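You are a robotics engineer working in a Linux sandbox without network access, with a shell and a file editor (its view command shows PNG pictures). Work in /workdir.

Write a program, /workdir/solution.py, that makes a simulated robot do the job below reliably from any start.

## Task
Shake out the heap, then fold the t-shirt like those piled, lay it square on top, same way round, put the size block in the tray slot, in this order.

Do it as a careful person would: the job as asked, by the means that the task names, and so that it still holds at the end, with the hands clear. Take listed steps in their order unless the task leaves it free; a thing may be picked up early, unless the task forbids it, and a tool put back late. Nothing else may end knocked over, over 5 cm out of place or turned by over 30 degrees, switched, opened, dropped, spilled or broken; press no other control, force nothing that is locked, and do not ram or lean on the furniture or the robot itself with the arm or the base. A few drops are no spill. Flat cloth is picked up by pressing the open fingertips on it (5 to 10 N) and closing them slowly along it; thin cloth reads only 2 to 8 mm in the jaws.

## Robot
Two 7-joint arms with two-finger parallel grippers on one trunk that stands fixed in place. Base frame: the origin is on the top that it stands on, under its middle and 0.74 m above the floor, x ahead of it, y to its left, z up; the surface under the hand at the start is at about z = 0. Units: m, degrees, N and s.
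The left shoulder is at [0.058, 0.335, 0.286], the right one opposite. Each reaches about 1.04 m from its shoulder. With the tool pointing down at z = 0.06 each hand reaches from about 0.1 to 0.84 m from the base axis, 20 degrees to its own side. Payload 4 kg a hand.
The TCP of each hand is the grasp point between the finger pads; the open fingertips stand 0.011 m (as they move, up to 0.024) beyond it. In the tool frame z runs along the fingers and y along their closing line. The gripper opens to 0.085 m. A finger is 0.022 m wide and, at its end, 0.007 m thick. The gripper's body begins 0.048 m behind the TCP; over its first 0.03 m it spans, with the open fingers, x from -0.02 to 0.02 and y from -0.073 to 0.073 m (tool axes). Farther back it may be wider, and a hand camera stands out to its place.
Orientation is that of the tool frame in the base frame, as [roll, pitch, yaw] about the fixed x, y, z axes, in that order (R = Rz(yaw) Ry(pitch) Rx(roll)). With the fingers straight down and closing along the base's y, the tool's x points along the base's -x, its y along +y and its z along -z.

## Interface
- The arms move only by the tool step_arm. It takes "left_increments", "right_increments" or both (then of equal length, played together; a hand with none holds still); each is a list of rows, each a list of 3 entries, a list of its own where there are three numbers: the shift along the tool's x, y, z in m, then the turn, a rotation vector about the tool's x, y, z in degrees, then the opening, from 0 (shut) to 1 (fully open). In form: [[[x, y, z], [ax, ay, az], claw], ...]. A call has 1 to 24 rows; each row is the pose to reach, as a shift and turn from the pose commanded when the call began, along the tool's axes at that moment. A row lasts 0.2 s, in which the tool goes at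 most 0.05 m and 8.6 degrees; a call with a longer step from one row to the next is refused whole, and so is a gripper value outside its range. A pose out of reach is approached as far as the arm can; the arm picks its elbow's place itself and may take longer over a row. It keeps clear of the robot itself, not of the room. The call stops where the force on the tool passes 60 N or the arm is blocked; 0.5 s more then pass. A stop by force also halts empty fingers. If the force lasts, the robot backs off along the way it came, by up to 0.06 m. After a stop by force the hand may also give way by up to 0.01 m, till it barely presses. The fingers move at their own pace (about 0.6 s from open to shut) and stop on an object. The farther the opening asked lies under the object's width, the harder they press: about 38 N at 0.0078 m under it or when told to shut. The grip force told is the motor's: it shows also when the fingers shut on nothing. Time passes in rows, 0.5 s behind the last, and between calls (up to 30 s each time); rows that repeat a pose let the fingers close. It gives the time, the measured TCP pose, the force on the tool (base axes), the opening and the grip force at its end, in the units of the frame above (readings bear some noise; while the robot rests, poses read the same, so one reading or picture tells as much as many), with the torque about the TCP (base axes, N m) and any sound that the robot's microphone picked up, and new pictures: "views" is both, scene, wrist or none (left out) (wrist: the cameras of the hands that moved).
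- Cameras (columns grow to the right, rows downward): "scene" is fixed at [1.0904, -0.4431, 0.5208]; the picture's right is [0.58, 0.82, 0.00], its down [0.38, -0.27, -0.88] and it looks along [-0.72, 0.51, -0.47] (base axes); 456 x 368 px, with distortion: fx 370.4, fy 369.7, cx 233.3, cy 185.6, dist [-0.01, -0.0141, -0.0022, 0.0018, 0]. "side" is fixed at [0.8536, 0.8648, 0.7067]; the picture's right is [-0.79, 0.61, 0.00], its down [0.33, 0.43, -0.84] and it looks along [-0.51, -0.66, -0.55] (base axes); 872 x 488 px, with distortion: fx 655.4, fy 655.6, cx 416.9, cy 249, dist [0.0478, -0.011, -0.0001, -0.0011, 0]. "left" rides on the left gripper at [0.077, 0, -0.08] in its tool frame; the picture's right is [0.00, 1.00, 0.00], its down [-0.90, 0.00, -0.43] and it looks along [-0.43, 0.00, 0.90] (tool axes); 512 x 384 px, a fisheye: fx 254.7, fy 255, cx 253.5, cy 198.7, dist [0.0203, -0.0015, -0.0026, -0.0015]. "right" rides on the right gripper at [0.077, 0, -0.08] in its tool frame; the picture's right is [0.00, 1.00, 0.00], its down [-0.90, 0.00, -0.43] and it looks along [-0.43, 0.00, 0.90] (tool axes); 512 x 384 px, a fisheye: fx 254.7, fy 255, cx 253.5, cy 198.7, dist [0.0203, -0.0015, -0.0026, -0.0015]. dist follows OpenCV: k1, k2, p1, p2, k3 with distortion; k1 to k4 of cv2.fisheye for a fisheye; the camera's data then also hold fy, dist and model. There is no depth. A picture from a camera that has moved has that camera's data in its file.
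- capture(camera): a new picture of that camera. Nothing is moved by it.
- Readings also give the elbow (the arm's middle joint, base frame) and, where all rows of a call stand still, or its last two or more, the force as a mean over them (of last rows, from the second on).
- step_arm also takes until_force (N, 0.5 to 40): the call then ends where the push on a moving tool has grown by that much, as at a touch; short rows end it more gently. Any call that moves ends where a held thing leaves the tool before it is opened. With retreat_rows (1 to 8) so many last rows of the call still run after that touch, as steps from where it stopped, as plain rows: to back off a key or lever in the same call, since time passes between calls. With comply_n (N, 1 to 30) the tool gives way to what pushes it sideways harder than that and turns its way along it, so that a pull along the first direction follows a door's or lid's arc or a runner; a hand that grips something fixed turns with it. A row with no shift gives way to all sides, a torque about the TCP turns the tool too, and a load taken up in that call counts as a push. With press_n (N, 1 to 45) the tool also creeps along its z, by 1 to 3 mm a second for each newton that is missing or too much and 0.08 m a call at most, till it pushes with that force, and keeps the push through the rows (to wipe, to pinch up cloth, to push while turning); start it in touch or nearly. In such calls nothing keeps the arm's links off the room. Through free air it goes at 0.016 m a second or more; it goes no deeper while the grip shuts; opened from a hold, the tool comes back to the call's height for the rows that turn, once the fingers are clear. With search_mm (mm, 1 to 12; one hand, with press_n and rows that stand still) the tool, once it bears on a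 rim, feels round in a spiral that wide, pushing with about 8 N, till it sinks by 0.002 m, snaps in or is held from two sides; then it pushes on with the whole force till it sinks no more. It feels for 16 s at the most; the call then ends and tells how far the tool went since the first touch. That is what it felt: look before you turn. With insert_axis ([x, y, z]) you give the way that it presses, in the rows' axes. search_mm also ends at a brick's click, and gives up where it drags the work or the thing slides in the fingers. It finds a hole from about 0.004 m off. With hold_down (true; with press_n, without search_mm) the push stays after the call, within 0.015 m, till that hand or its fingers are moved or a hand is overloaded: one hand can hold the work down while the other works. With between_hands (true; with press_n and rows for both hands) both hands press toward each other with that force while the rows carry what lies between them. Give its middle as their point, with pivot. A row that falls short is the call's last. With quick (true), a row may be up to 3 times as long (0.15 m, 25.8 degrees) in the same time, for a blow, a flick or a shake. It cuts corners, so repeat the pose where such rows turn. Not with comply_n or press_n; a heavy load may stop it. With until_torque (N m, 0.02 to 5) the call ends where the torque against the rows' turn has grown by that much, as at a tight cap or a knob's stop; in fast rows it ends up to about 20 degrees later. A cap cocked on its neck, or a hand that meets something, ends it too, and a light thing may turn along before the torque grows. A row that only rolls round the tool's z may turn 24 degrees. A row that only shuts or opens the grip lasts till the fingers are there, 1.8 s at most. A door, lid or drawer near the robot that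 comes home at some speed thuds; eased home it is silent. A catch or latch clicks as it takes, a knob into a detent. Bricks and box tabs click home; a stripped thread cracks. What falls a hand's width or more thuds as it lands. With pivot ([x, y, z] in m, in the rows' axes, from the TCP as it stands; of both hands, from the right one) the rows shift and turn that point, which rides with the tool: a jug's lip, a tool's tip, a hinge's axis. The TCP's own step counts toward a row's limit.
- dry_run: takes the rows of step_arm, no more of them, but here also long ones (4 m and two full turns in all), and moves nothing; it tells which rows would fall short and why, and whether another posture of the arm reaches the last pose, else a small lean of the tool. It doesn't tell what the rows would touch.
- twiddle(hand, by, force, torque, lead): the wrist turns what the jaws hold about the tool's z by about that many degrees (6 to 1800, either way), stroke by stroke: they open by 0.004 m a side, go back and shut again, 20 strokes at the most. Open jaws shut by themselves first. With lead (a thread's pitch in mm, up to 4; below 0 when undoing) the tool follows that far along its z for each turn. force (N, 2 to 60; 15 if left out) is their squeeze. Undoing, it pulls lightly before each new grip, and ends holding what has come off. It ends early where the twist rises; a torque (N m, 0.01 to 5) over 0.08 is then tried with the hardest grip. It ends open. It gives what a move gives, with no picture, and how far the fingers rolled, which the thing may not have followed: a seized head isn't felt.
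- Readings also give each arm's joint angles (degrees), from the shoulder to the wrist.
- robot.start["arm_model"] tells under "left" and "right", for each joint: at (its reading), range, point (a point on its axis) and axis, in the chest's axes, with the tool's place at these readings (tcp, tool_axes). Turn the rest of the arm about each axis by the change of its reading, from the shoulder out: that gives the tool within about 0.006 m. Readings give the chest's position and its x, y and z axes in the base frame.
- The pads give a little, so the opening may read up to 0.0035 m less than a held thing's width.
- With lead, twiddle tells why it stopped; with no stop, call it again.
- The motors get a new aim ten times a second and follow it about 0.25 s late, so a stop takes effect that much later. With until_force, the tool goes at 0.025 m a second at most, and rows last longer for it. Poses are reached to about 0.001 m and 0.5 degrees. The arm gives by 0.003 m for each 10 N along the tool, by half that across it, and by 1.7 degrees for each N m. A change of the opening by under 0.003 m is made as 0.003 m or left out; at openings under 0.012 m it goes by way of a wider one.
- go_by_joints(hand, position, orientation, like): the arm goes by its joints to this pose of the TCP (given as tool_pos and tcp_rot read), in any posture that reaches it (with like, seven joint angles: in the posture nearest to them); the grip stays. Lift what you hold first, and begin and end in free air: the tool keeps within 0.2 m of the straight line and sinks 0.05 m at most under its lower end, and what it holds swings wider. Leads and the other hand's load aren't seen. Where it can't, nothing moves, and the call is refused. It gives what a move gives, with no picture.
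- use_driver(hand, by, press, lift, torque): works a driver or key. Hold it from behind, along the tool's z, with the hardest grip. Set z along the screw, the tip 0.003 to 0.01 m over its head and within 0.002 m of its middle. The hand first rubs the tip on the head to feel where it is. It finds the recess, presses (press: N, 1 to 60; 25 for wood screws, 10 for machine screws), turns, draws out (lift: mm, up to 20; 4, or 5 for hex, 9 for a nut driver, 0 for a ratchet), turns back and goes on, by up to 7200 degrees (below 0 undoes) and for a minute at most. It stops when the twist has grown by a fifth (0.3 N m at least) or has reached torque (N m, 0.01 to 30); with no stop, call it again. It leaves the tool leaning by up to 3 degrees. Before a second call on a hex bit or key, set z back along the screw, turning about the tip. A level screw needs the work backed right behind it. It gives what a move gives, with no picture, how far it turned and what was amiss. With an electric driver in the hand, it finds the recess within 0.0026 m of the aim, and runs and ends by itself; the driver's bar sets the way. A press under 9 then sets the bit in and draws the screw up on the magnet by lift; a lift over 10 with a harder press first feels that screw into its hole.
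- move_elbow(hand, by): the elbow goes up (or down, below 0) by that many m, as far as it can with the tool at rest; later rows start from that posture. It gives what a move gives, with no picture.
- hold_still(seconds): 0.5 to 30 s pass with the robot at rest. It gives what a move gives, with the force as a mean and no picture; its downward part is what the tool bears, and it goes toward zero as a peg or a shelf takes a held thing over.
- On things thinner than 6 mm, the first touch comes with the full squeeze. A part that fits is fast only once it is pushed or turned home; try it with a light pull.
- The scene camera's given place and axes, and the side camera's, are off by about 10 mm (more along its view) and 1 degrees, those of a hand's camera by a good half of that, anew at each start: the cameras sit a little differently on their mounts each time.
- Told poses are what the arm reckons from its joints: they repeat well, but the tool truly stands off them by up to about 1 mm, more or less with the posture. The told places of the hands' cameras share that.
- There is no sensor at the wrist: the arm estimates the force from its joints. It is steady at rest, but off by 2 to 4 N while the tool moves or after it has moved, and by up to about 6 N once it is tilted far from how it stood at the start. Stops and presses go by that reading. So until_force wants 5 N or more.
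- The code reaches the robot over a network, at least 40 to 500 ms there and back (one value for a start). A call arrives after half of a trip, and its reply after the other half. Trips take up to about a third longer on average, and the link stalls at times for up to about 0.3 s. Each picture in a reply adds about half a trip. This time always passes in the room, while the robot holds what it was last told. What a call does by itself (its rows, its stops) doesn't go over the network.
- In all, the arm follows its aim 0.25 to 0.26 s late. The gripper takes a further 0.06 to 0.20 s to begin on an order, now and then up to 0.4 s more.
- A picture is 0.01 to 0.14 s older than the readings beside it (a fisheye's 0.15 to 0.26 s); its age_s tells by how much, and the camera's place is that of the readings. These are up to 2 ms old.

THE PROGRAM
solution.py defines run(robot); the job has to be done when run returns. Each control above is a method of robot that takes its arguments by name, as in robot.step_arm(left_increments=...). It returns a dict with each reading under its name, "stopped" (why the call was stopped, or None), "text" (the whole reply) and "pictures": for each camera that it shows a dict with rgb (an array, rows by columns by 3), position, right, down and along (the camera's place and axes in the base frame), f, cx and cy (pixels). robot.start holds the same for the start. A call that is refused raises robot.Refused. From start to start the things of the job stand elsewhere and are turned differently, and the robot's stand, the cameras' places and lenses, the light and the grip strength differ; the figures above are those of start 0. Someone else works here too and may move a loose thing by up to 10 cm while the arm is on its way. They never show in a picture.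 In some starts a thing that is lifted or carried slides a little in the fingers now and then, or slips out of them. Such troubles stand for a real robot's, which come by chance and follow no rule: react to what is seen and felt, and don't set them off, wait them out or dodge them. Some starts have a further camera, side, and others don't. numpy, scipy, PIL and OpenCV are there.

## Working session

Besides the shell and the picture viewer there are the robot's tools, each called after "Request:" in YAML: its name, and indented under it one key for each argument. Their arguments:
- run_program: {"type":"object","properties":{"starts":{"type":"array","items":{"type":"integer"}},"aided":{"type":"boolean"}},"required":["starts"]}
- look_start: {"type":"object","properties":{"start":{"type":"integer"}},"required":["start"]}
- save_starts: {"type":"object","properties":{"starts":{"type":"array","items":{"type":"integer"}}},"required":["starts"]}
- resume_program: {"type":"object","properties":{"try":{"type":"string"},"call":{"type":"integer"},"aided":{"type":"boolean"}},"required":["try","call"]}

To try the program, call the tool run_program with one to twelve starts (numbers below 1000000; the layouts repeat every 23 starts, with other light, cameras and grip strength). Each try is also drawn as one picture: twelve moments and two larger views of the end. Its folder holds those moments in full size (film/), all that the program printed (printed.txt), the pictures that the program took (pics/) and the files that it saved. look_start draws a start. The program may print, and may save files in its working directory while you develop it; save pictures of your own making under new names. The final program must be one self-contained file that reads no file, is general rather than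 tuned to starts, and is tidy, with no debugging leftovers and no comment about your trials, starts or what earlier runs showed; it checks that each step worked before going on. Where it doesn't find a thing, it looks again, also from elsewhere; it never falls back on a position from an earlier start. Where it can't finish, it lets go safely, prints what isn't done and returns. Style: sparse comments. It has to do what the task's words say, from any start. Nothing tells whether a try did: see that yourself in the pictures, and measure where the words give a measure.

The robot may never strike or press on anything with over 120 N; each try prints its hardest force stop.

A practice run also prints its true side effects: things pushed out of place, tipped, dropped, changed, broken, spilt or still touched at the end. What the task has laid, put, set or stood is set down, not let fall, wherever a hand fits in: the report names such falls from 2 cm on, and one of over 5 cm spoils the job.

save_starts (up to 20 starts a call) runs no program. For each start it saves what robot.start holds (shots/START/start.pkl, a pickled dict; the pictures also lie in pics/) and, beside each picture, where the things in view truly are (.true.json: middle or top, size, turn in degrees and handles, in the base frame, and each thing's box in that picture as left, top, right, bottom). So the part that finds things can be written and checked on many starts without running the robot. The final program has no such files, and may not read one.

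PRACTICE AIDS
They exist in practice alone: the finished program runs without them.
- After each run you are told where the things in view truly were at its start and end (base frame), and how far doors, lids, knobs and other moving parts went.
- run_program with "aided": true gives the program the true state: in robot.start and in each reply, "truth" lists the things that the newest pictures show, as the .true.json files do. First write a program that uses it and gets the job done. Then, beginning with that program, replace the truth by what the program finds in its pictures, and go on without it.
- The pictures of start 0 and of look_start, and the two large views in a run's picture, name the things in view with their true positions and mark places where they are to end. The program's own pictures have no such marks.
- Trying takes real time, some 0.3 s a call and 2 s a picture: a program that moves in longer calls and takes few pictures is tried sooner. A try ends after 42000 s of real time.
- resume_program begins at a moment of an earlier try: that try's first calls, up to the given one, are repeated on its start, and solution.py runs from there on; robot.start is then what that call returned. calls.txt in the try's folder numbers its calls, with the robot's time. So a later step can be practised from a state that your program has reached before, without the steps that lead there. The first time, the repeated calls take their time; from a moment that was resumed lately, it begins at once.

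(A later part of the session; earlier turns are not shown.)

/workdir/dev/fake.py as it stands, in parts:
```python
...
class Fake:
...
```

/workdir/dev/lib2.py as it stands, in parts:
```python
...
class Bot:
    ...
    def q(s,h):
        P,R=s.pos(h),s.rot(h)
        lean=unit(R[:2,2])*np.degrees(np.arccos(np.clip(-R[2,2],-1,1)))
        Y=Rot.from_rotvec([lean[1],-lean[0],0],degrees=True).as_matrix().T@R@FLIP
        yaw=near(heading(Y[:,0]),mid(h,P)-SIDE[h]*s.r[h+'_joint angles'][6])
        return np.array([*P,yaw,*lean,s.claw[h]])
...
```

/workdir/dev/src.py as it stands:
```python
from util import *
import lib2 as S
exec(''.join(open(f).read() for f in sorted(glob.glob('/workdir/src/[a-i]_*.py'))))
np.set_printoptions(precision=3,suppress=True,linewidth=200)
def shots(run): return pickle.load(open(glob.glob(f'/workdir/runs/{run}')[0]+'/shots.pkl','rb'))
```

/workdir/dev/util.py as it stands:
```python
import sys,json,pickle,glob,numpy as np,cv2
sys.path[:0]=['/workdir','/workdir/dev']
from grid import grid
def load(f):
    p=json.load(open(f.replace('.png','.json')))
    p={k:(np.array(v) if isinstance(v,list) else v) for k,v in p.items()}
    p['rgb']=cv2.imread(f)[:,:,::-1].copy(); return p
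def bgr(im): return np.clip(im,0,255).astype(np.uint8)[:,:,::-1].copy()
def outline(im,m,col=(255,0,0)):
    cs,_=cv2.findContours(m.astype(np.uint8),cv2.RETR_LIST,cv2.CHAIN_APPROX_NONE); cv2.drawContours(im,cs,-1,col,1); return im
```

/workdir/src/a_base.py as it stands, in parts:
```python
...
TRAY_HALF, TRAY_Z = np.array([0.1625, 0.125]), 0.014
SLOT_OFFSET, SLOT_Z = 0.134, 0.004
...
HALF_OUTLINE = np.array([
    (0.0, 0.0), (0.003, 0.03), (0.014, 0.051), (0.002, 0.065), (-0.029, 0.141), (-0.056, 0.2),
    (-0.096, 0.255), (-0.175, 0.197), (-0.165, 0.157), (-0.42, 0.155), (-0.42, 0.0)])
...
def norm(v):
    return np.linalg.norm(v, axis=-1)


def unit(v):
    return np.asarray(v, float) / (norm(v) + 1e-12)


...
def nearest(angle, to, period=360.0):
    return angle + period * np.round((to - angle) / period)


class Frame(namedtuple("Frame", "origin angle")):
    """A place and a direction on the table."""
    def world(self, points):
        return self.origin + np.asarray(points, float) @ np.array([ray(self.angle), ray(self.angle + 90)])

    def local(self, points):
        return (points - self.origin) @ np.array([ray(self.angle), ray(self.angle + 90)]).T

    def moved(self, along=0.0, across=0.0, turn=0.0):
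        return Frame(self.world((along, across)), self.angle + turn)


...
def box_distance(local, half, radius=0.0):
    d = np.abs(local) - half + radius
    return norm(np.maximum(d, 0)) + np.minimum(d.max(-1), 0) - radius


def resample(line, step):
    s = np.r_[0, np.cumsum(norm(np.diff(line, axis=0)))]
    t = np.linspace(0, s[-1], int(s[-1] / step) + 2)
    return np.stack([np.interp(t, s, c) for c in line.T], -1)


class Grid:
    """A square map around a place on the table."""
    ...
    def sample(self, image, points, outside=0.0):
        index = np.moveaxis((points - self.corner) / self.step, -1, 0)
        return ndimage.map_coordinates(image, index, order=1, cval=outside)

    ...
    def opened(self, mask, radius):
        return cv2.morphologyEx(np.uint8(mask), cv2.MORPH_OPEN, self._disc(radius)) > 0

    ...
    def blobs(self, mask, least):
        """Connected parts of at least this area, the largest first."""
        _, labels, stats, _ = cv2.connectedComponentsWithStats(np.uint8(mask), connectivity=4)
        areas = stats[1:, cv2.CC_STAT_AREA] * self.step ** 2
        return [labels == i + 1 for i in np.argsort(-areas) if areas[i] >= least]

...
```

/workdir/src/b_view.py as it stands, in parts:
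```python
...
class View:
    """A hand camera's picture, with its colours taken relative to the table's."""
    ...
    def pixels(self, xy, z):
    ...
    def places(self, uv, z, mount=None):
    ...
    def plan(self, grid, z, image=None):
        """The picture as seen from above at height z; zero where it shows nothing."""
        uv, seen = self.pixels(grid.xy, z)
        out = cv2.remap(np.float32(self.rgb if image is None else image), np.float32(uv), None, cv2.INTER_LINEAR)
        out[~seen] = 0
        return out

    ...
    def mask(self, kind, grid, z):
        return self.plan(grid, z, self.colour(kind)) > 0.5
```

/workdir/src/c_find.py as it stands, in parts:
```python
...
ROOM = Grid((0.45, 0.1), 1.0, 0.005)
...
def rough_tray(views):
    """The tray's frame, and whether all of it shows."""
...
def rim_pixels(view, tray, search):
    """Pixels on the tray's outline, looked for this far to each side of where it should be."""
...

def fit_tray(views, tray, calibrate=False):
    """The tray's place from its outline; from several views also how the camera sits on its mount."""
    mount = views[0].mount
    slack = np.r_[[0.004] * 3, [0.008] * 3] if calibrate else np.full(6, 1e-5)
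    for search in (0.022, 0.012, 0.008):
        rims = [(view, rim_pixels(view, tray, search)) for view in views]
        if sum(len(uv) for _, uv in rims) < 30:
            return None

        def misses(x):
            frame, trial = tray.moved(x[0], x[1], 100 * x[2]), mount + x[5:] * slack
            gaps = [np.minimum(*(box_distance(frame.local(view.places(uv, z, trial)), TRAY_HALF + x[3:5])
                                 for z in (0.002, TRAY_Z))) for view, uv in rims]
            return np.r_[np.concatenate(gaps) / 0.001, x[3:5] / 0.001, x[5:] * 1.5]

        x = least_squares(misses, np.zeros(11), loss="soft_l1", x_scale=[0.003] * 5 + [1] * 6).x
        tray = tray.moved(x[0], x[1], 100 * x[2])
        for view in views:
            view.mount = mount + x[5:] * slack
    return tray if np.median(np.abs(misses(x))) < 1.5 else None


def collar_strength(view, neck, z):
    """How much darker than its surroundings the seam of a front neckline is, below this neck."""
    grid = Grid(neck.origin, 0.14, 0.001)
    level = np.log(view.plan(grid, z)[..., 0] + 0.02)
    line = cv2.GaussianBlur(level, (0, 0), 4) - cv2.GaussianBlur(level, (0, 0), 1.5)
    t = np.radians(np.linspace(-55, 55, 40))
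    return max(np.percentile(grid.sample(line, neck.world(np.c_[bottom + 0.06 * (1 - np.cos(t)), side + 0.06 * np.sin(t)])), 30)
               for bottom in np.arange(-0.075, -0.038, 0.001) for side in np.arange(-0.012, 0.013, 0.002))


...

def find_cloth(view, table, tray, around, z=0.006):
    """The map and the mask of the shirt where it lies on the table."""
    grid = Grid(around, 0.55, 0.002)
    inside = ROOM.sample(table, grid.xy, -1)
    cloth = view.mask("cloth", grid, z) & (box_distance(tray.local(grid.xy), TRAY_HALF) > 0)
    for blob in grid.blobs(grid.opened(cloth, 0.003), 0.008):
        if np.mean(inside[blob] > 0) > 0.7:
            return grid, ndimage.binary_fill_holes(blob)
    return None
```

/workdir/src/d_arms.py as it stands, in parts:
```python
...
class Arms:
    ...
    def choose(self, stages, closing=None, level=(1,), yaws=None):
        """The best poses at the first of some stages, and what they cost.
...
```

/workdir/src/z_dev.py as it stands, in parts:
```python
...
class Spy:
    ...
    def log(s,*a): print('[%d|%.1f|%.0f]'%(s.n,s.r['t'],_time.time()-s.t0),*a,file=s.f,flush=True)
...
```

View /workdir/out/v.png

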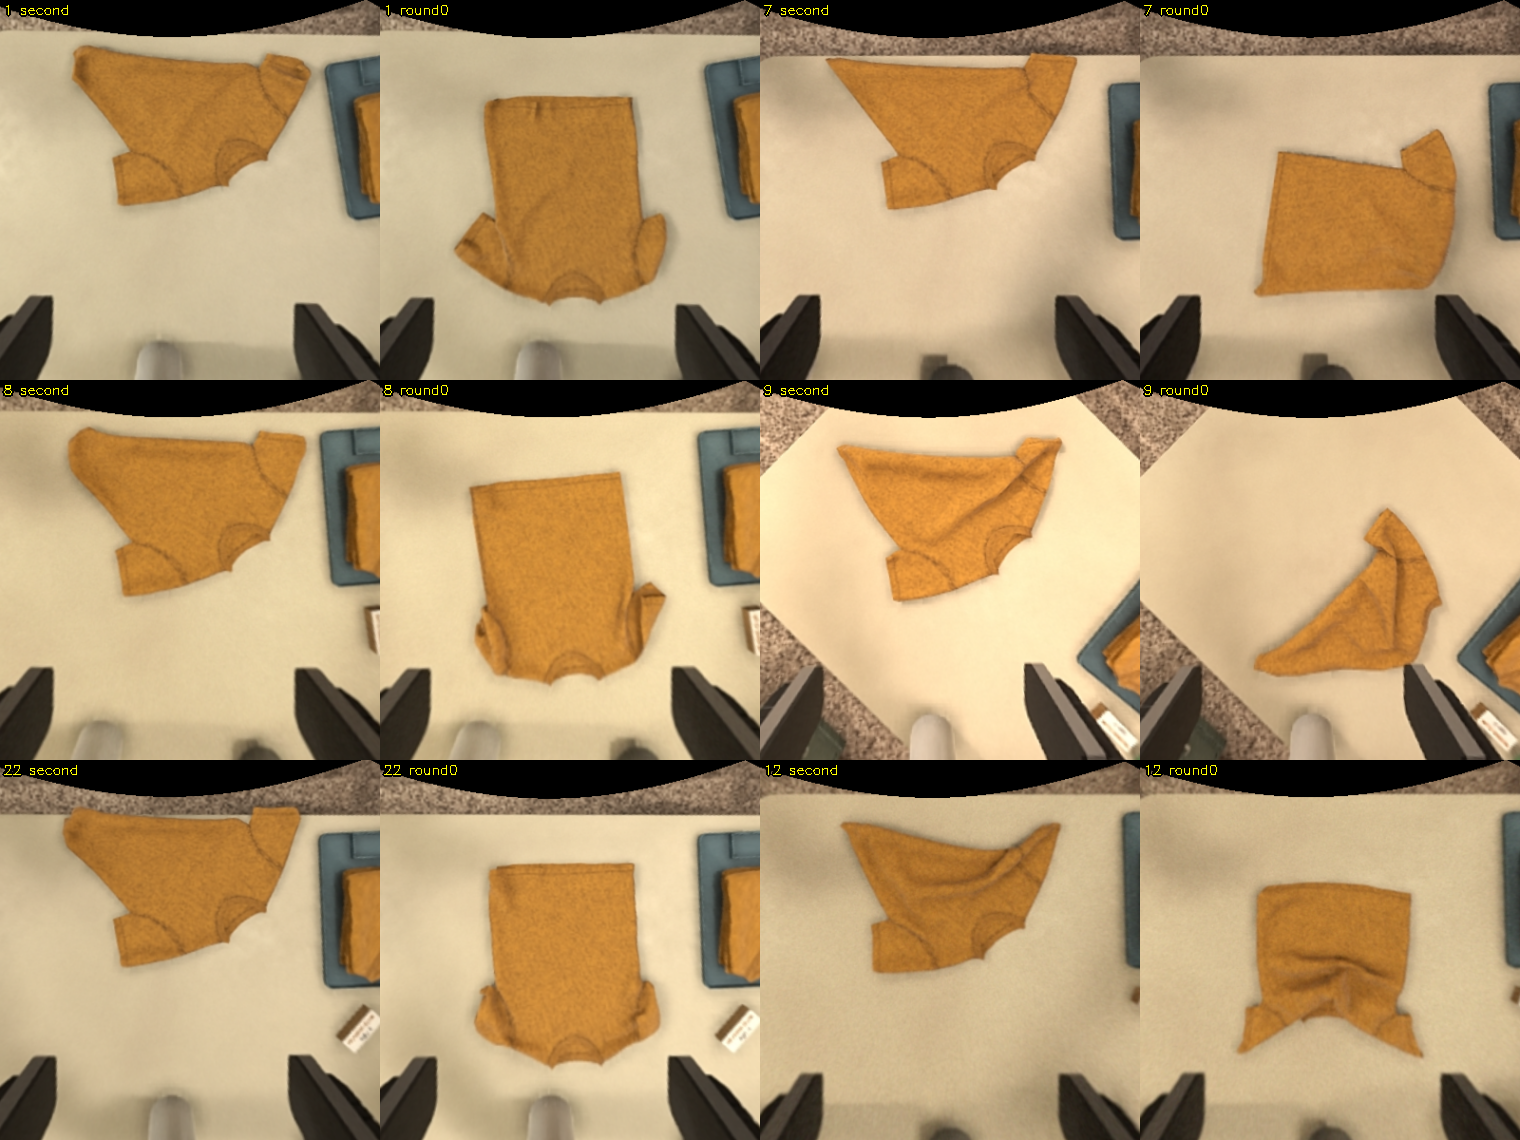

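```bash
cd /workdir; for k in 6 12 13 20; do grep -B4 -A2 press_n runs/009_start$k/log.txt | cut -c1-220; done; for k in 1 7 8 9 22 12; do grep -B3 -A2 '\] pinch' runs/005_start$k/log.txt | grep '^\[' | cut -c1-150 | tr '\n' ' '; echo; done; python - <<'E'
import json
for x in json.load(open('/workdir/shots/0/pics/000_side.true.json'))['things']: print(x)
E
```

```text
[18|36.9|151]  pinch<<module> (8) {'quick': True}  
       r [0.395, 0.357, 0.12, -116.144, 11.008, 22.001, 0.5] F [3.4, -1.7, 3.2] w 0.0426 j [59, 53, -12, 59, 14, 44, -8]
[19|38.2|195]  pinch<<module> (3)   
       r [0.401, 0.368, 0.012, -115.71, 10.639, 22.958, 0.5] F [0.6, -1.8, 2.2] w 0.0426 j [59, 62, -10, 61, 15, 32, -9]
[20|42.6|394]  pinch<<module> (7) {'press_n': 7}  
       r [0.402, 0.374, 0.01, -116.032, 11.028, 23.216, 0.0] F [1.8, -1.7, 6.8] w 0.0042 j [60, 63, -10, 60, 15, 32, -9]
[20|42.6|394] held ['right']
[18|42.6|171]  pinch<<module> (8) {'quick': True}  
       r [0.382, 0.29, 0.119, -117.4, 16.153, 31.162, 0.5] F [-0.3, -1.0, 0.6] w 0.0424 j [57, 41, -8, 92, 22, 13, -19]
[19|45.0|240]  pinch<<module> (3)   
       r [0.387, 0.306, 0.014, -117.468, 16.113, 31.183, 0.5] F [0.4, -2.2, 1.1] w 0.0424 j [62, 53, -1, 90, 22, 2, -22]
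[20|49.4|457]  pinch<<module> (7) {'press_n': 7}  
       r [0.389, 0.313, 0.011, -116.968, 15.931, 31.501, 0.0] F [-0.5, -0.3, 7.5] w 0.0065 j [62, 54, -2, 89, 22, 2, -21]
[20|49.4|457] held ['right']
[18|42.7|186]  pinch<<module> (8) {'quick': True}  
       r [0.378, 0.401, 0.119, -113.341, 17.783, 41.011, 0.5] F [-1.3, -0.6, 0.5] w 0.0428 j [66, 50, -2, 80, 8, 6, -7]
[19|44.2|235]  pinch<<module> (3)   
       r [0.384, 0.421, 0.016, -113.476, 17.71, 41.369, 0.5] F [-1.9, -2.0, 2.7] w 0.0428 j [67, 62, 0, 76, 7, -3, -8]
[20|52.8|585]  pinch<<module> (7) {'press_n': 7}  
       r [0.386, 0.428, 0.016, -113.632, 17.994, 41.901, 0.0] F [-3.7, -1.3, 7.4] w 0.0076 j [67, 62, 0, 75, 7, -3, -8]
[20|52.8|585] held ['right']
[18|37.5|150]  pinch<<module> (3) {'quick': True}  
       l [0.378, 0.66, 0.119, -134.146, -13.933, -14.767, 0.5] F [0.4, 1.1, -0.7] w 0.0428 j [-35, 46, 21, 74, -13, 83, 11]
[19|38.8|166]  pinch<<module> (3)   
       l [0.372, 0.654, 0.012, -134.135, -14.134, -14.292, 0.5] F [0.2, 0.0, -0.2] w 0.0428 j [-36, 54, 19, 81, -15, 68, 12]
[20|43.5|354]  pinch<<module> (7) {'press_n': 7}  
       l [0.369, 0.652, 0.005, -133.886, -13.864, -13.721, 0.0] F [-0.6, 1.1, 6.7] w 0.0036 j [-36, 54, 19, 83, -15, 66, 12]
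[20|43.5|354] held ['left']
[19|46.6|781] down(4)   [20|59.1|1558] pinch(7)   [27|74.7|2178] down(4)   [28|78.2|2333] pinch(7)   [41|107.8|3084] down(4)   [42|115.8|3407] pinch(7)   
[19|44.9|776] down(4)   [20|48.8|1036] pinch(7)   [27|62.8|1904] down(4)   [28|71.2|2492] pinch(7)   [41|98.4|3525] down(4)   [42|106.7|3810] pinch(7)   
[19|45.5|628] down(4)   [20|49.7|937] pinch(7)   [27|64.3|1564] down(4)   [28|69.1|1778] pinch(7)   [40|95.0|2457] down(4)   [41|103.4|2788] pinch(7)   
[19|43.8|795] down(4)   [20|51.3|1291] pinch(7)   [27|65.2|1882] down(4)   [28|72.8|2227] pinch(7)   [40|95.1|2787] down(4)   [41|99.2|2969] pinch(7)   
[19|49.1|712] down(4)   [20|57.0|1300] pinch(7)   [27|73.1|2054] down(4)   [28|81.0|2462] pinch(7)   [41|109.7|3156] down(4)   [42|118.0|3483] pinch(7)   
[19|50.4|741] down(4)   [20|53.9|1015] pinch(7)   [27|71.4|1887] down(4)   [28|80.0|2325] pinch(7)   [41|108.6|3095] down(4)   [42|118.7|3543] pinch(7)   
{'name': 'orange club t-shirt', 'centre': [0.277, 0.545, 0.034], 'corners': [[0.334, 0.634, 0.002], [0.155, 0.508, 0.006], [0.223, 0.45, 0.013], [0.388, 0.528, 0.009]], 'top_z': 0.12, 'own_corners': [[0.254, 0.48, 0.002], [0.273, 0.532, 0.001], [0.375, 0.54, 0.001], [0.18, 0.517, 0.005]], 'lies_open': 0.21, 'neck': [0.313, 0.63, 0.002], 'box': [538, 362, 685, 504]}
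{'name': 'size block', 'centre': [0.3, -0.134, 0.011], 'size': [0.09, 0.034, 0.022], 'yaw': -12.0, 'tilt': 0, 'foot_top_z': [0.0, 0.022], 'box': [308, 222, 356, 250]}
{'name': 'tray slot', 'top': [0.703, -0.209, 0.004], 'size': [0.11, 0.044], 'yaw': 89.0}
{'name': 'folded orange club t-shirt', 'centre': [0.54, -0.203, 0.035], 'size': [0.189, 0.229, 0.021], 'yaw': 90.0, 'tilt': 0, 'foot_top_z': [0.025, 0.046], 'box': [130, 218, 268, 297]}
{'name': 'folded orange club t-shirt', 'centre': [0.546, -0.208, 0.014], 'size': [0.189, 0.229, 0.021], 'yaw': 87.0, 'tilt': 0, 'foot_top_z': [0.004, 0.025], 'box': [129, 260, 265, 306]}
{'name': 'shirt tray', 'centre': [0.569, -0.206, 0.007], 'size': [0.25, 0.325, 0.014], 'yaw': 89.0, 'tilt': 0, 'foot_top_z': [0.0, 0.014], 'box': [79, 216, 295, 340]}
```

```bash
cd /workdir; cat >> src/c_find.py <<'E'


def both_sides(half):
    return np.r_[half[::-1] * (1, -1), half]


TOP_EDGE = np.r_[resample(both_sides(HALF_OUTLINE[:6]), 0.01), resample(both_sides(HALF_OUTLINE[:4]), 0.005)]
BODY_EDGE = np.r_[resample(both_sides(HALF_OUTLINE[:5]), 0.01), resample(both_sides(np.r_[HALF_OUTLINE[:8:-1], [(-0.22, 0.155)]]), 0.015)]
CHEST = np.array([(x, y) for x in (-0.06, -0.1, -0.14) for y in (-0.12, -0.06, 0, 0.06, 0.12)])


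class Cloth:
    """The shirt's silhouette."""

    def __init__(self, view, grid, mask):
        self.view, self.grid, self.mask = view, grid, mask
        self.points, self.inside = grid.xy[mask], grid.depth(mask)
        self.centre = self.points.mean(0)

    def depth(self, points):
        return self.grid.sample(self.inside, points, -1)

    def farthest(self, xy):
        reach = norm(self.points - xy)
        return self.points[reach > reach.max() - 0.004].mean(0)

    def inwards(self, xy):
        """The direction from a tip into the cloth."""
        reach = norm(self.points - xy)
        return unit(self.points[reach < reach.min() + 0.045].mean(0) - xy)

    def fit(self, edge, guess=None):
        """The neck's frame that lays these points on the outline, and their mean miss."""
        def misses(origins, angle):
            turned = Frame(np.zeros(2), angle).world
            return np.concatenate([self.depth(origins + turned(edge)), np.minimum(self.depth(origins + turned(CHEST)), 0)], -1)

        def cost(values):
            return np.minimum(np.abs(values), 0.02).sum(-1) / len(edge)

        starts = [np.r_[guess.origin, guess.angle]] if guess else []
        if not guess:
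            rim = self.grid.xy[self.mask & (self.inside < self.grid.step)][::2]
            for angle in range(0, 360, 4):
                costs = cost(misses(rim[:, None], angle))
                starts.append(np.r_[rim[costs.argmin()], angle, costs.min()])
            starts = sorted(starts, key=lambda start: start[3])[:6]
        fits = [least_squares(lambda x: misses(x[:2], x[2]), start[:3], loss="cauchy", f_scale=0.003, x_scale=(1, 1, 300)) for start in starts]
        best = min(fits, key=lambda fit: cost(fit.fun))
        return Frame(best.x[:2], best.x[2]), cost(best.fun)
E
python - <<'E'
import re
p='/workdir/src/c_find.py'; s=open(p).read()
old=s[s.index('def find_cloth'):s.index('def both_sides')]
s=s.replace(old,'')
s+='''

def find_cloth(view, table, tray, around, z=0.006):
    """The shirt where it lies on the table."""
    grid = Grid(around, 0.55, 0.002)
    inside = ROOM.sample(table, grid.xy, -1)
    cloth = view.mask("cloth", grid, z) & (box_distance(tray.local(grid.xy), TRAY_HALF) > 0)
    for blob in grid.blobs(grid.opened(cloth, 0.003), 0.008):
        if np.mean(inside[blob] > 0) > 0.7:
            return Cloth(view, grid, ndimage.binary_fill_holes(blob))
    return None
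'''
open(p,'w').write(s)
E
cat > dev/v13.py <<'E'
from src import *
import time
ims=[];lab=[]
for k in (1,7,8,9,22,12,0,2,6,13,15,17):
    try: sh=shots(f'005_start{k}')
    except Exception: continue
    for s in sh:
        if s['tag'] in('second','round0','round1') and s['cam']=='left':
            v=View(s['pic']); c=np.array((0.42,s['r']['left_tool_pos'][1]-0.04)); g=Grid(c,0.4,0.002)
            tr=[x for T in [q['truth'] for q in sh] for x in T if x['name']=='shirt tray'][0]
            C=find_cloth(v,np.ones(ROOM.xy.shape[:2]),Frame(np.array(tr['centre'][:2]),tr['yaw']-90),c)
            t=time.time(); n,m=C.fit(TOP_EDGE); t=time.time()-t; n2,m2=C.fit(BODY_EDGE,n)
            cs=collar_strength(v,n,0.004)
            im=bgr(v.plan(g,0.006,s['pic']['rgb']))
            for p in n.world(TOP_EDGE): cv2.circle(im,tuple(np.round((p-g.corner)/g.step).astype(int)[::-1].tolist()),1,(255,0,0),-1)
            ims.append(im[::-1,::-1].copy()); lab.append(f"{k} {m*1000:.1f} {m2*1000:.1f} c{cs*1000:.0f}")
print(t)
grid(ims,6,270,labels=lab)
E
python dev/v13.py
```

```text
0.3963897228240967
```

View /workdir/out/v.png

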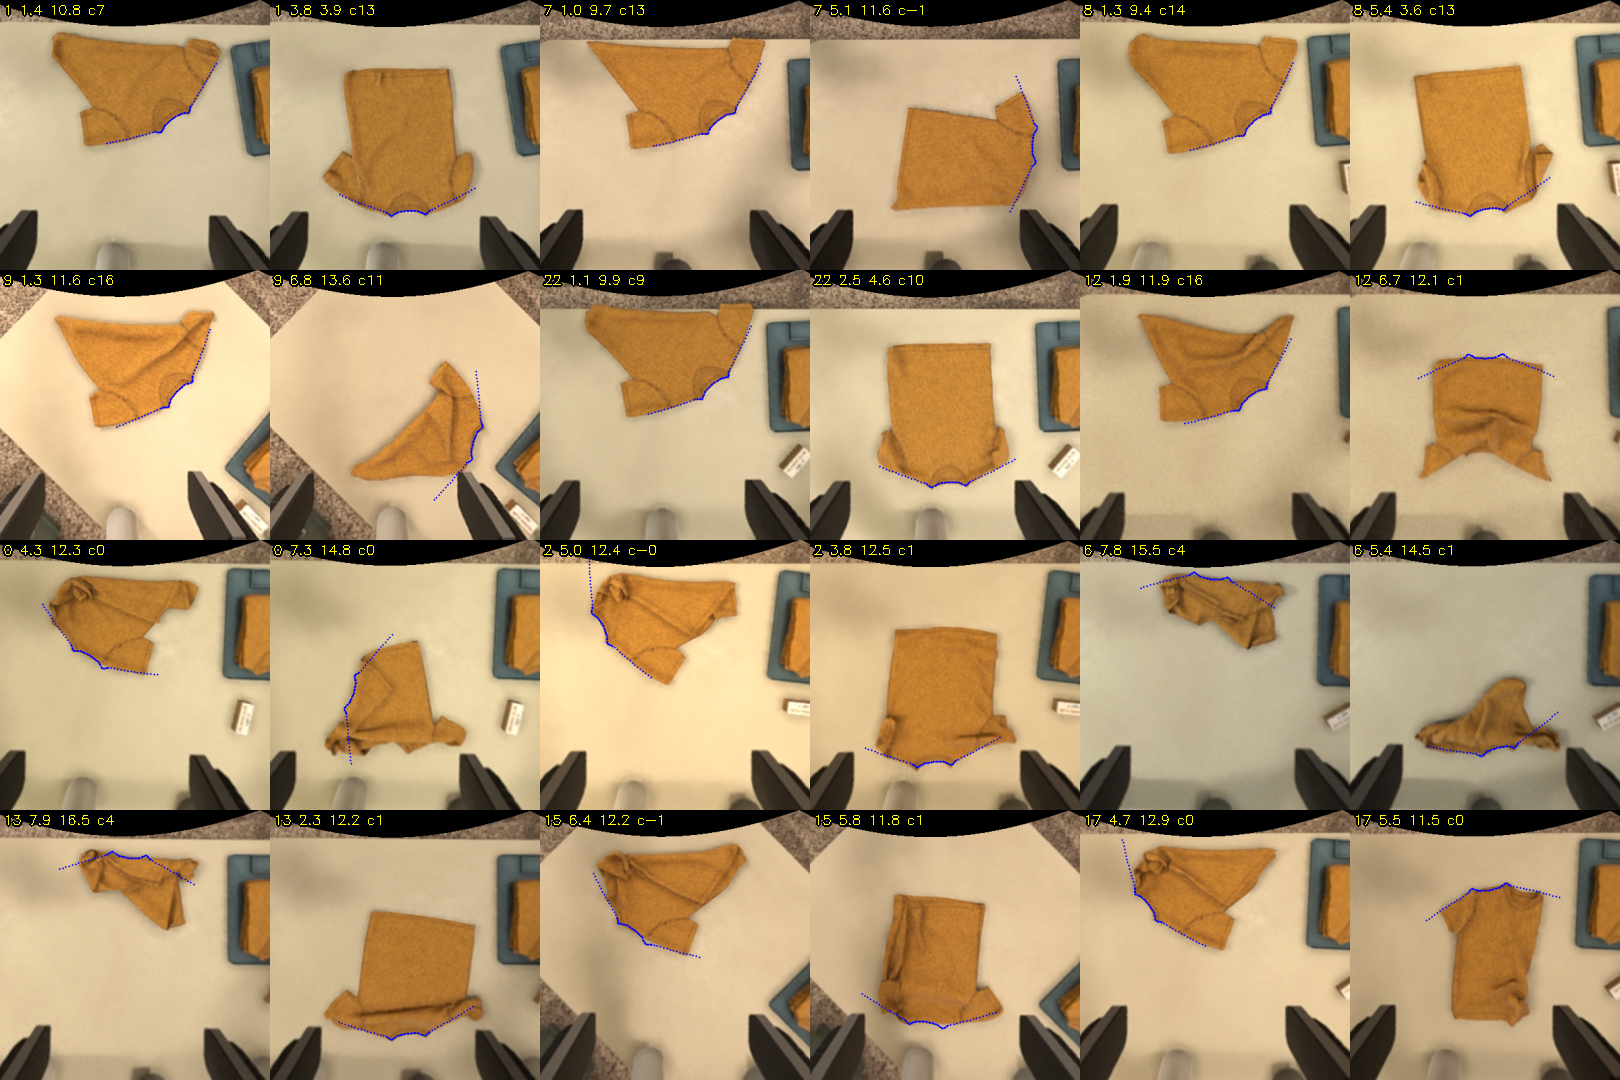

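```bash
cd /workdir; cat > dev/p5.py <<'E'
from src import *
from fake import Fake
import time
A=Arms(Fake(0))
def stage(N,L,R,z,turn=0): return {'left':np.r_[N.world(L),z,turn],'right':np.r_[N.world(R),z,turn]}
def desc(r):
    p,c=r; return '%4.0f(%2.0f,%2.0f)'%(c,norm(p['left'][4:6]),norm(p['right'][4:6]))
h=0.18
for cx,cy in((0.43,0.30),(0.44,0.22),(0.44,0.1)):
  for phi in (0,15,30,45,60):
    N=Frame(np.array([cx,cy]),phi).moved(0.21); out=[]
    al={'left':phi,'right':phi}; ac={'left':phi+90,'right':phi+90}
    out.append(A.choose([stage(N,(-0.44,h),(-0.44,-h),0.4),stage(N,(-0.06,h),(-0.06,-h),0.02)],ac,level=(0,)))
    for s in (1,-1):
        st=[stage(N,(-0.125,0.21*s),(-0.40,0.13*s),0.005),stage(N,(-0.125,-0.03*s),(-0.40,0.05*s),0.02)]
        out+= [A.choose(st,al),A.choose(st,ac)]
    st=[stage(N,(-0.03,0.068),(-0.03,-0.068),0.008),stage(N,(-0.39,0.068),(-0.39,-0.068),0.02)]
    out+=[A.choose(st,al),A.choose(st[::-1],al),A.choose(st[::-1],ac)]
    print(cx,cy,phi,' '.join(map(desc,out)))
E
time python dev/p5.py
```

```text
0.43 0.3 0    1( 0, 0)   10( 7,14)   13( 0,24)    1( 0, 0)    1( 0, 0)    3( 0,19)    2(17, 0)    2(11, 7)
0.43 0.3 15    3( 7, 0)    4( 1, 9)    4( 1, 7)    1( 0, 0)    0( 0, 0)    5( 3,26)    5(22, 0)    4(17, 0)
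0.43 0.3 30  135(13, 0)    1( 1, 6)    1( 0, 7)    1( 0, 0)    0( 0, 0)    7( 1,27)    5(12, 7)    3(16, 2)
0.43 0.3 45   31(10, 0)    1( 0, 0)    0( 0, 0)    1( 0, 0)    0( 0, 0)   11( 0,34)    4( 6, 7)    3( 9, 6)
0.43 0.3 60    3( 0, 0)    1( 0, 0)    0( 0, 0)    1( 0, 0)    0( 0, 0)   11( 7,39)    3( 2, 7)    3( 2, 1)
0.44 0.22 0    1( 1, 0)    2( 2, 7)    2( 2, 4)    1( 0, 0)    1( 0, 0)    2( 2, 7)    3(14, 0)    4( 9, 9)
0.44 0.22 15    5(10, 0)    1( 1, 4)    1( 0, 3)    1( 0, 0)    0( 0, 0)    4(12,12)    5( 9,18)    1(10, 8)
0.44 0.22 30   10( 9, 0)    1( 0, 0)    0( 0, 0)    1( 0, 0)    0( 0, 0)    6( 0,20)    3( 3,10)    2( 7, 0)
0.44 0.22 45    3( 0, 0)    1( 0, 0)    0( 0, 0)    1( 0, 0)    0( 0, 0)    6( 0,24)    2( 4, 5)    2( 2, 1)
0.44 0.22 60    2( 0, 0)    1( 2, 0)    0( 2, 0)    1( 0, 0)    1( 0, 0)    8(14,26)    2( 1, 2)    2( 2, 1)
0.44 0.1 0    0( 2, 0)    1( 0, 0)    1( 0, 0)    1( 0, 0)    1( 0, 0)    2( 5, 3)    3( 0, 4)    1( 1, 2)
0.44 0.1 15    0( 2, 0)    1( 0, 0)    1( 0, 0)    1( 0, 0)    0( 0, 0)    2( 4, 5)    2( 4, 5)    1( 2, 1)
0.44 0.1 30    1( 0, 0)    1( 0, 0)    0( 0, 0)    1( 0, 0)    0( 0, 0)    3(10, 4)    2( 4, 5)    2( 9, 0)
0.44 0.1 45    4( 0, 0)    1( 0, 0)    1( 0, 0)    1( 0, 0)    1( 0, 0)    5( 1, 7)    1( 4, 5)    2( 0, 0)
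0.44 0.1 60    2( 0, 0)    1( 2, 0)    1( 4, 0)    0( 0, 0)    1( 0, 0)    5(23,15)    2( 3, 6)    2( 0, 0)
real	0m16.953s
user	0m14.416s
sys	0m2.645s
```

```bash
cd /workdir; python - <<'E'
p='/workdir/src/c_find.py'; s=open(p).read()
old=s[s.index('def fit_tray'):s.index('def collar_strength')]
new='''def fit_tray(views, tray, tray_slack=0.05, mount_slack=0.2):
    """The tray's place from its outline; with slack in the camera's mount, the views get that corrected too."""
    mount = views[0].mount
    slack = np.r_[np.array([1, 1, 300]) * tray_slack, 0.001, 0.001, np.repeat([0.003, 0.0055], 3) * mount_slack]
    for search in (0.022, 0.012, 0.008):
        rims = [(view, rim_pixels(view, tray, search)) for view in views]
        if sum(len(uv) for _, uv in rims) < 30:
            return None

        def misses(x):
            change = x * slack
            gaps = [np.minimum(*(box_distance(tray.moved(*change[:3]).local(view.places(uv, z, mount + change[5:])), TRAY_HALF + change[3:5])
                                 for z in (0.002, TRAY_Z))) for view, uv in rims]
            return np.r_[np.concatenate(gaps) / 0.001, x]

        fit = least_squares(misses, np.zeros(11), loss="soft_l1", x_scale="jac")
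        tray = tray.moved(*(fit.x * slack)[:3])
        for view in views:
            view.mount = mount + (fit.x * slack)[5:]
    return tray if np.median(np.abs(fit.fun[:-11])) < 1.5 else None


'''
open(p,'w').write(s.replace(old,new))
E
cat > dev/v11.py <<'E'
from src import *
import re
for k in (9,7,15,1,21,16,19,22):
    sh=shots(f'009_start{k}'); ss=[s for s in sh if s['tag'].startswith('set_down')]
    tb,bare,tray,pile=pickle.load(open(f'runs/009_start{k}/maps.pkl','rb')); tray=Frame(*tray)
    m=np.array([float(x) for x in [l for l in open(f'runs/009_start{k}/log.txt') if ' mount ' in l][0].split('mount [')[1].split(']')[0].split()])/1000
    T=[x for T in [q['truth'] for q in sh] for x in T if x['name']=='tray slot'][0]
    cal=[View(s['pic']) for s in sh if 'calibrate' in s['tag']][-3:]
    t2=fit_tray(cal,rough_tray(cal[:1])[0],mount_slack=1); t2=Frame(t2.origin,nearest(t2.angle,tray.angle,180))
    print(k,'cal',t2.moved(SLOT_OFFSET).local(np.array(T['top'][:2]))*1000,(cal[0].mount-m)*1000)
    s=ss[0]
    for ms in (0.001,0.2,0.5):
        v=View(s['pic'],cal[0].mount); f=fit_tray([v],tray,0.05,ms)
        print('   ',ms,[len(rim_pixels(v,tray,sr)) for sr in(0.022,0.008)],f and f.moved(SLOT_OFFSET).local(np.array(T['top'][:2]))*1000)
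E
python dev/v11.py
```

```text
9 cal [0.39  0.899] [-0.034  0.045 -0.069  0.057  0.06   0.064]
    0.001 [29, 32] None
    0.2 [29, 32] None
    0.5 [29, 32] None
7 cal [-1.089 -1.524] [-0.032  0.003 -0.02  -0.01   0.089 -0.033]
    0.001 [29, 42] None
    0.2 [29, 42] None
    0.5 [29, 42] None
15 cal [-1.044 -0.87 ] [-0.013  0.024 -0.063  0.016  0.042 -0.048]
    0.001 [43, 54] [-0.876 -0.877]
    0.2 [43, 54] [-0.804 -0.836]
    0.5 [43, 54] [-0.66  -0.727]
1 cal [-1.118 -0.89 ] [ 0.001  0.034 -0.042  0.034  0.034 -0.06 ]
    0.001 [57, 56] [-0.83   0.303]
    0.2 [57, 56] [-0.94   0.297]
    0.5 [58, 56] [-1.249  0.323]
21 cal [-0.232  0.625] [-0.022 -0.014 -0.065 -0.069  0.154 -0.319]
    0.001 [57, 58] [-0.016  1.575]
    0.2 [58, 57] [-0.061  1.542]
    0.5 [58, 58] [-0.087  1.461]
16 cal [-1.579  1.012] [ 0.005 -0.032 -0.097 -0.13   0.012 -0.071]
    0.001 [47, 48] [-2.22  -1.551]
    0.2 [47, 47] [-2.365 -1.618]
    0.5 [47, 47] [-2.679 -1.73 ]
19 cal [0.137 0.828] [ 0.003  0.017 -0.053 -0.001 -0.004 -0.011]
    0.001 [56, 55] [-0.443  1.672]
    0.2 [56, 55] [-0.36   1.741]
    0.5 [56, 54] [-0.118  1.992]
22 cal [ 0.015 -0.281] [ 0.01   0.033 -0.049  0.031 -0.015 -0.034]
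    0.001 [55, 44] [0.231 0.909]
    0.2 [55, 48] [0.236 0.919]
    0.5 [55, 46] [0.173 0.981]
```

```bash
cd /workdir; python - <<'E'
p='/workdir/src/c_find.py'; s=open(p).read()
s=s.replace('''        if sum(len(uv) for _, uv in rims) < 30:
            return None
''','''        on_sides = np.concatenate([np.abs(tray.local(view.places(uv, TRAY_Z))) > TRAY_HALF - 0.024 for view, uv in rims])
        if on_sides.sum(0).min() < 4:
            return None
''')
s=s.replace('''

def both_sides''','''

def block_end(view, hand, z):
    """How far the end of the held block's label stands out from the fingers, on the camera's side."""
    along, across = np.arange(0.012, 0.09, 0.0005), np.linspace(-0.013, 0.013, 14)
    uv, seen = view.pixels(hand.world(np.stack(np.meshgrid(-along, across), -1)), z)
    rgb = cv2.remap(np.float32(view.rgb), np.float32(uv), None, cv2.INTER_LINEAR)
    white = (rgb[..., 2] > 1.02 * rgb[..., 1]) & (rgb[..., 0] > 0.68 * rgb[..., 2]) & (rgb[..., 0] > 0.4) & seen
    rows = ndimage.binary_closing(np.pad(white.mean(0) > 0.25, 4, "edge"), np.ones(4))[4:-4]
    return along[rows.argmin()] if rows[0] and not rows.all() else None


def both_sides''',1)
open(p,'w').write(s)
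E
cat > dev/v11.py <<'E'
from src import *
for k in (9,7,15,1,21,16,19,22):
    sh=shots(f'009_start{k}'); ss=[s for s in sh if s['tag'].startswith('set_down')]
    tb,bare,tray,pile=pickle.load(open(f'runs/009_start{k}/maps.pkl','rb')); tray=Frame(*tray)
    m=np.array([float(x) for x in [l for l in open(f'runs/009_start{k}/log.txt') if ' mount ' in l][0].split('mount [')[1].split(']')[0].split()])/1000
    T=[x for T in [q['truth'] for q in sh] for x in T if x['name']=='tray slot'][0]
    for s in ss[:2]:
        v=View(s['pic'],m); f=fit_tray([v],tray); q=s['pair'][1]; B=[x for x in s['truth'] if x['name']=='size block'][0]
        print(k,f and f.moved(SLOT_OFFSET).local(np.array(T['top'][:2]))*1000, 'lean',q[4:6], 'dz',B['centre'][2]-q[2],Frame(q[:2],q[3]).local(np.array(B['centre'][:2])), block_end(v,Frame(q[:2],q[3]),q[2]-0.0105+0.022), Frame(q[:2],q[3]).local(s['pic']['position'][:2]))
E
python dev/v11.py
```

```text
9 [ 0.161 -0.522] lean [-13.048 -15.292] dz -0.0028620468986466086 [ 0.013 -0.   ] 0.03450000000000002 [-0.108 -0.001]
9 [ 0.53  -0.555] lean [-13.407 -15.773] dz -0.003949480037166886 [ 0.011 -0.   ] 0.03650000000000002 [-0.109 -0.001]
7 [-0.546  0.237] lean [-0.188  5.498] dz -0.0006105276249810665 [-0.002  0.001] 0.04650000000000003 [-0.087 -0.   ]
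7 [-0.825 -0.327] lean [-0.248  4.894] dz 0.0005122871085817549 [-0.002  0.   ] 0.044500000000000026 [-0.085 -0.   ]
15 [-0.832 -0.843] lean [-1.116 -1.707] dz 0.0003847953416705463 [-0.018 -0.001] 0.06300000000000004 [-0.081 -0.001]
1 [-0.953  0.286] lean [-0.099 -0.017] dz 0.0008999634459188888 [-0.001  0.   ] 0.044500000000000026 [-0.077  0.001]
21 [-0.072  1.546] lean [0.191 0.117] dz -0.0003001827700714055 [-0.003  0.   ] 0.04700000000000003 [-0.076 -0.001]
16 [-2.394 -1.607] lean [ 0.068 -0.074] dz 0.00019996344591891035 [-0.001 -0.001] 0.04700000000000003 [-0.077  0.001]
19 [-0.35   1.751] lean [-0.38   0.325] dz 0.000599086153540096 [-0.003  0.001] 0.045000000000000026 [-0.076  0.002]
22 [0.214 0.902] lean [ 0.314 -0.285] dz -0.0007006579676138436 [-0.002 -0.001] 0.04600000000000003 [-0.077 -0.002]
```

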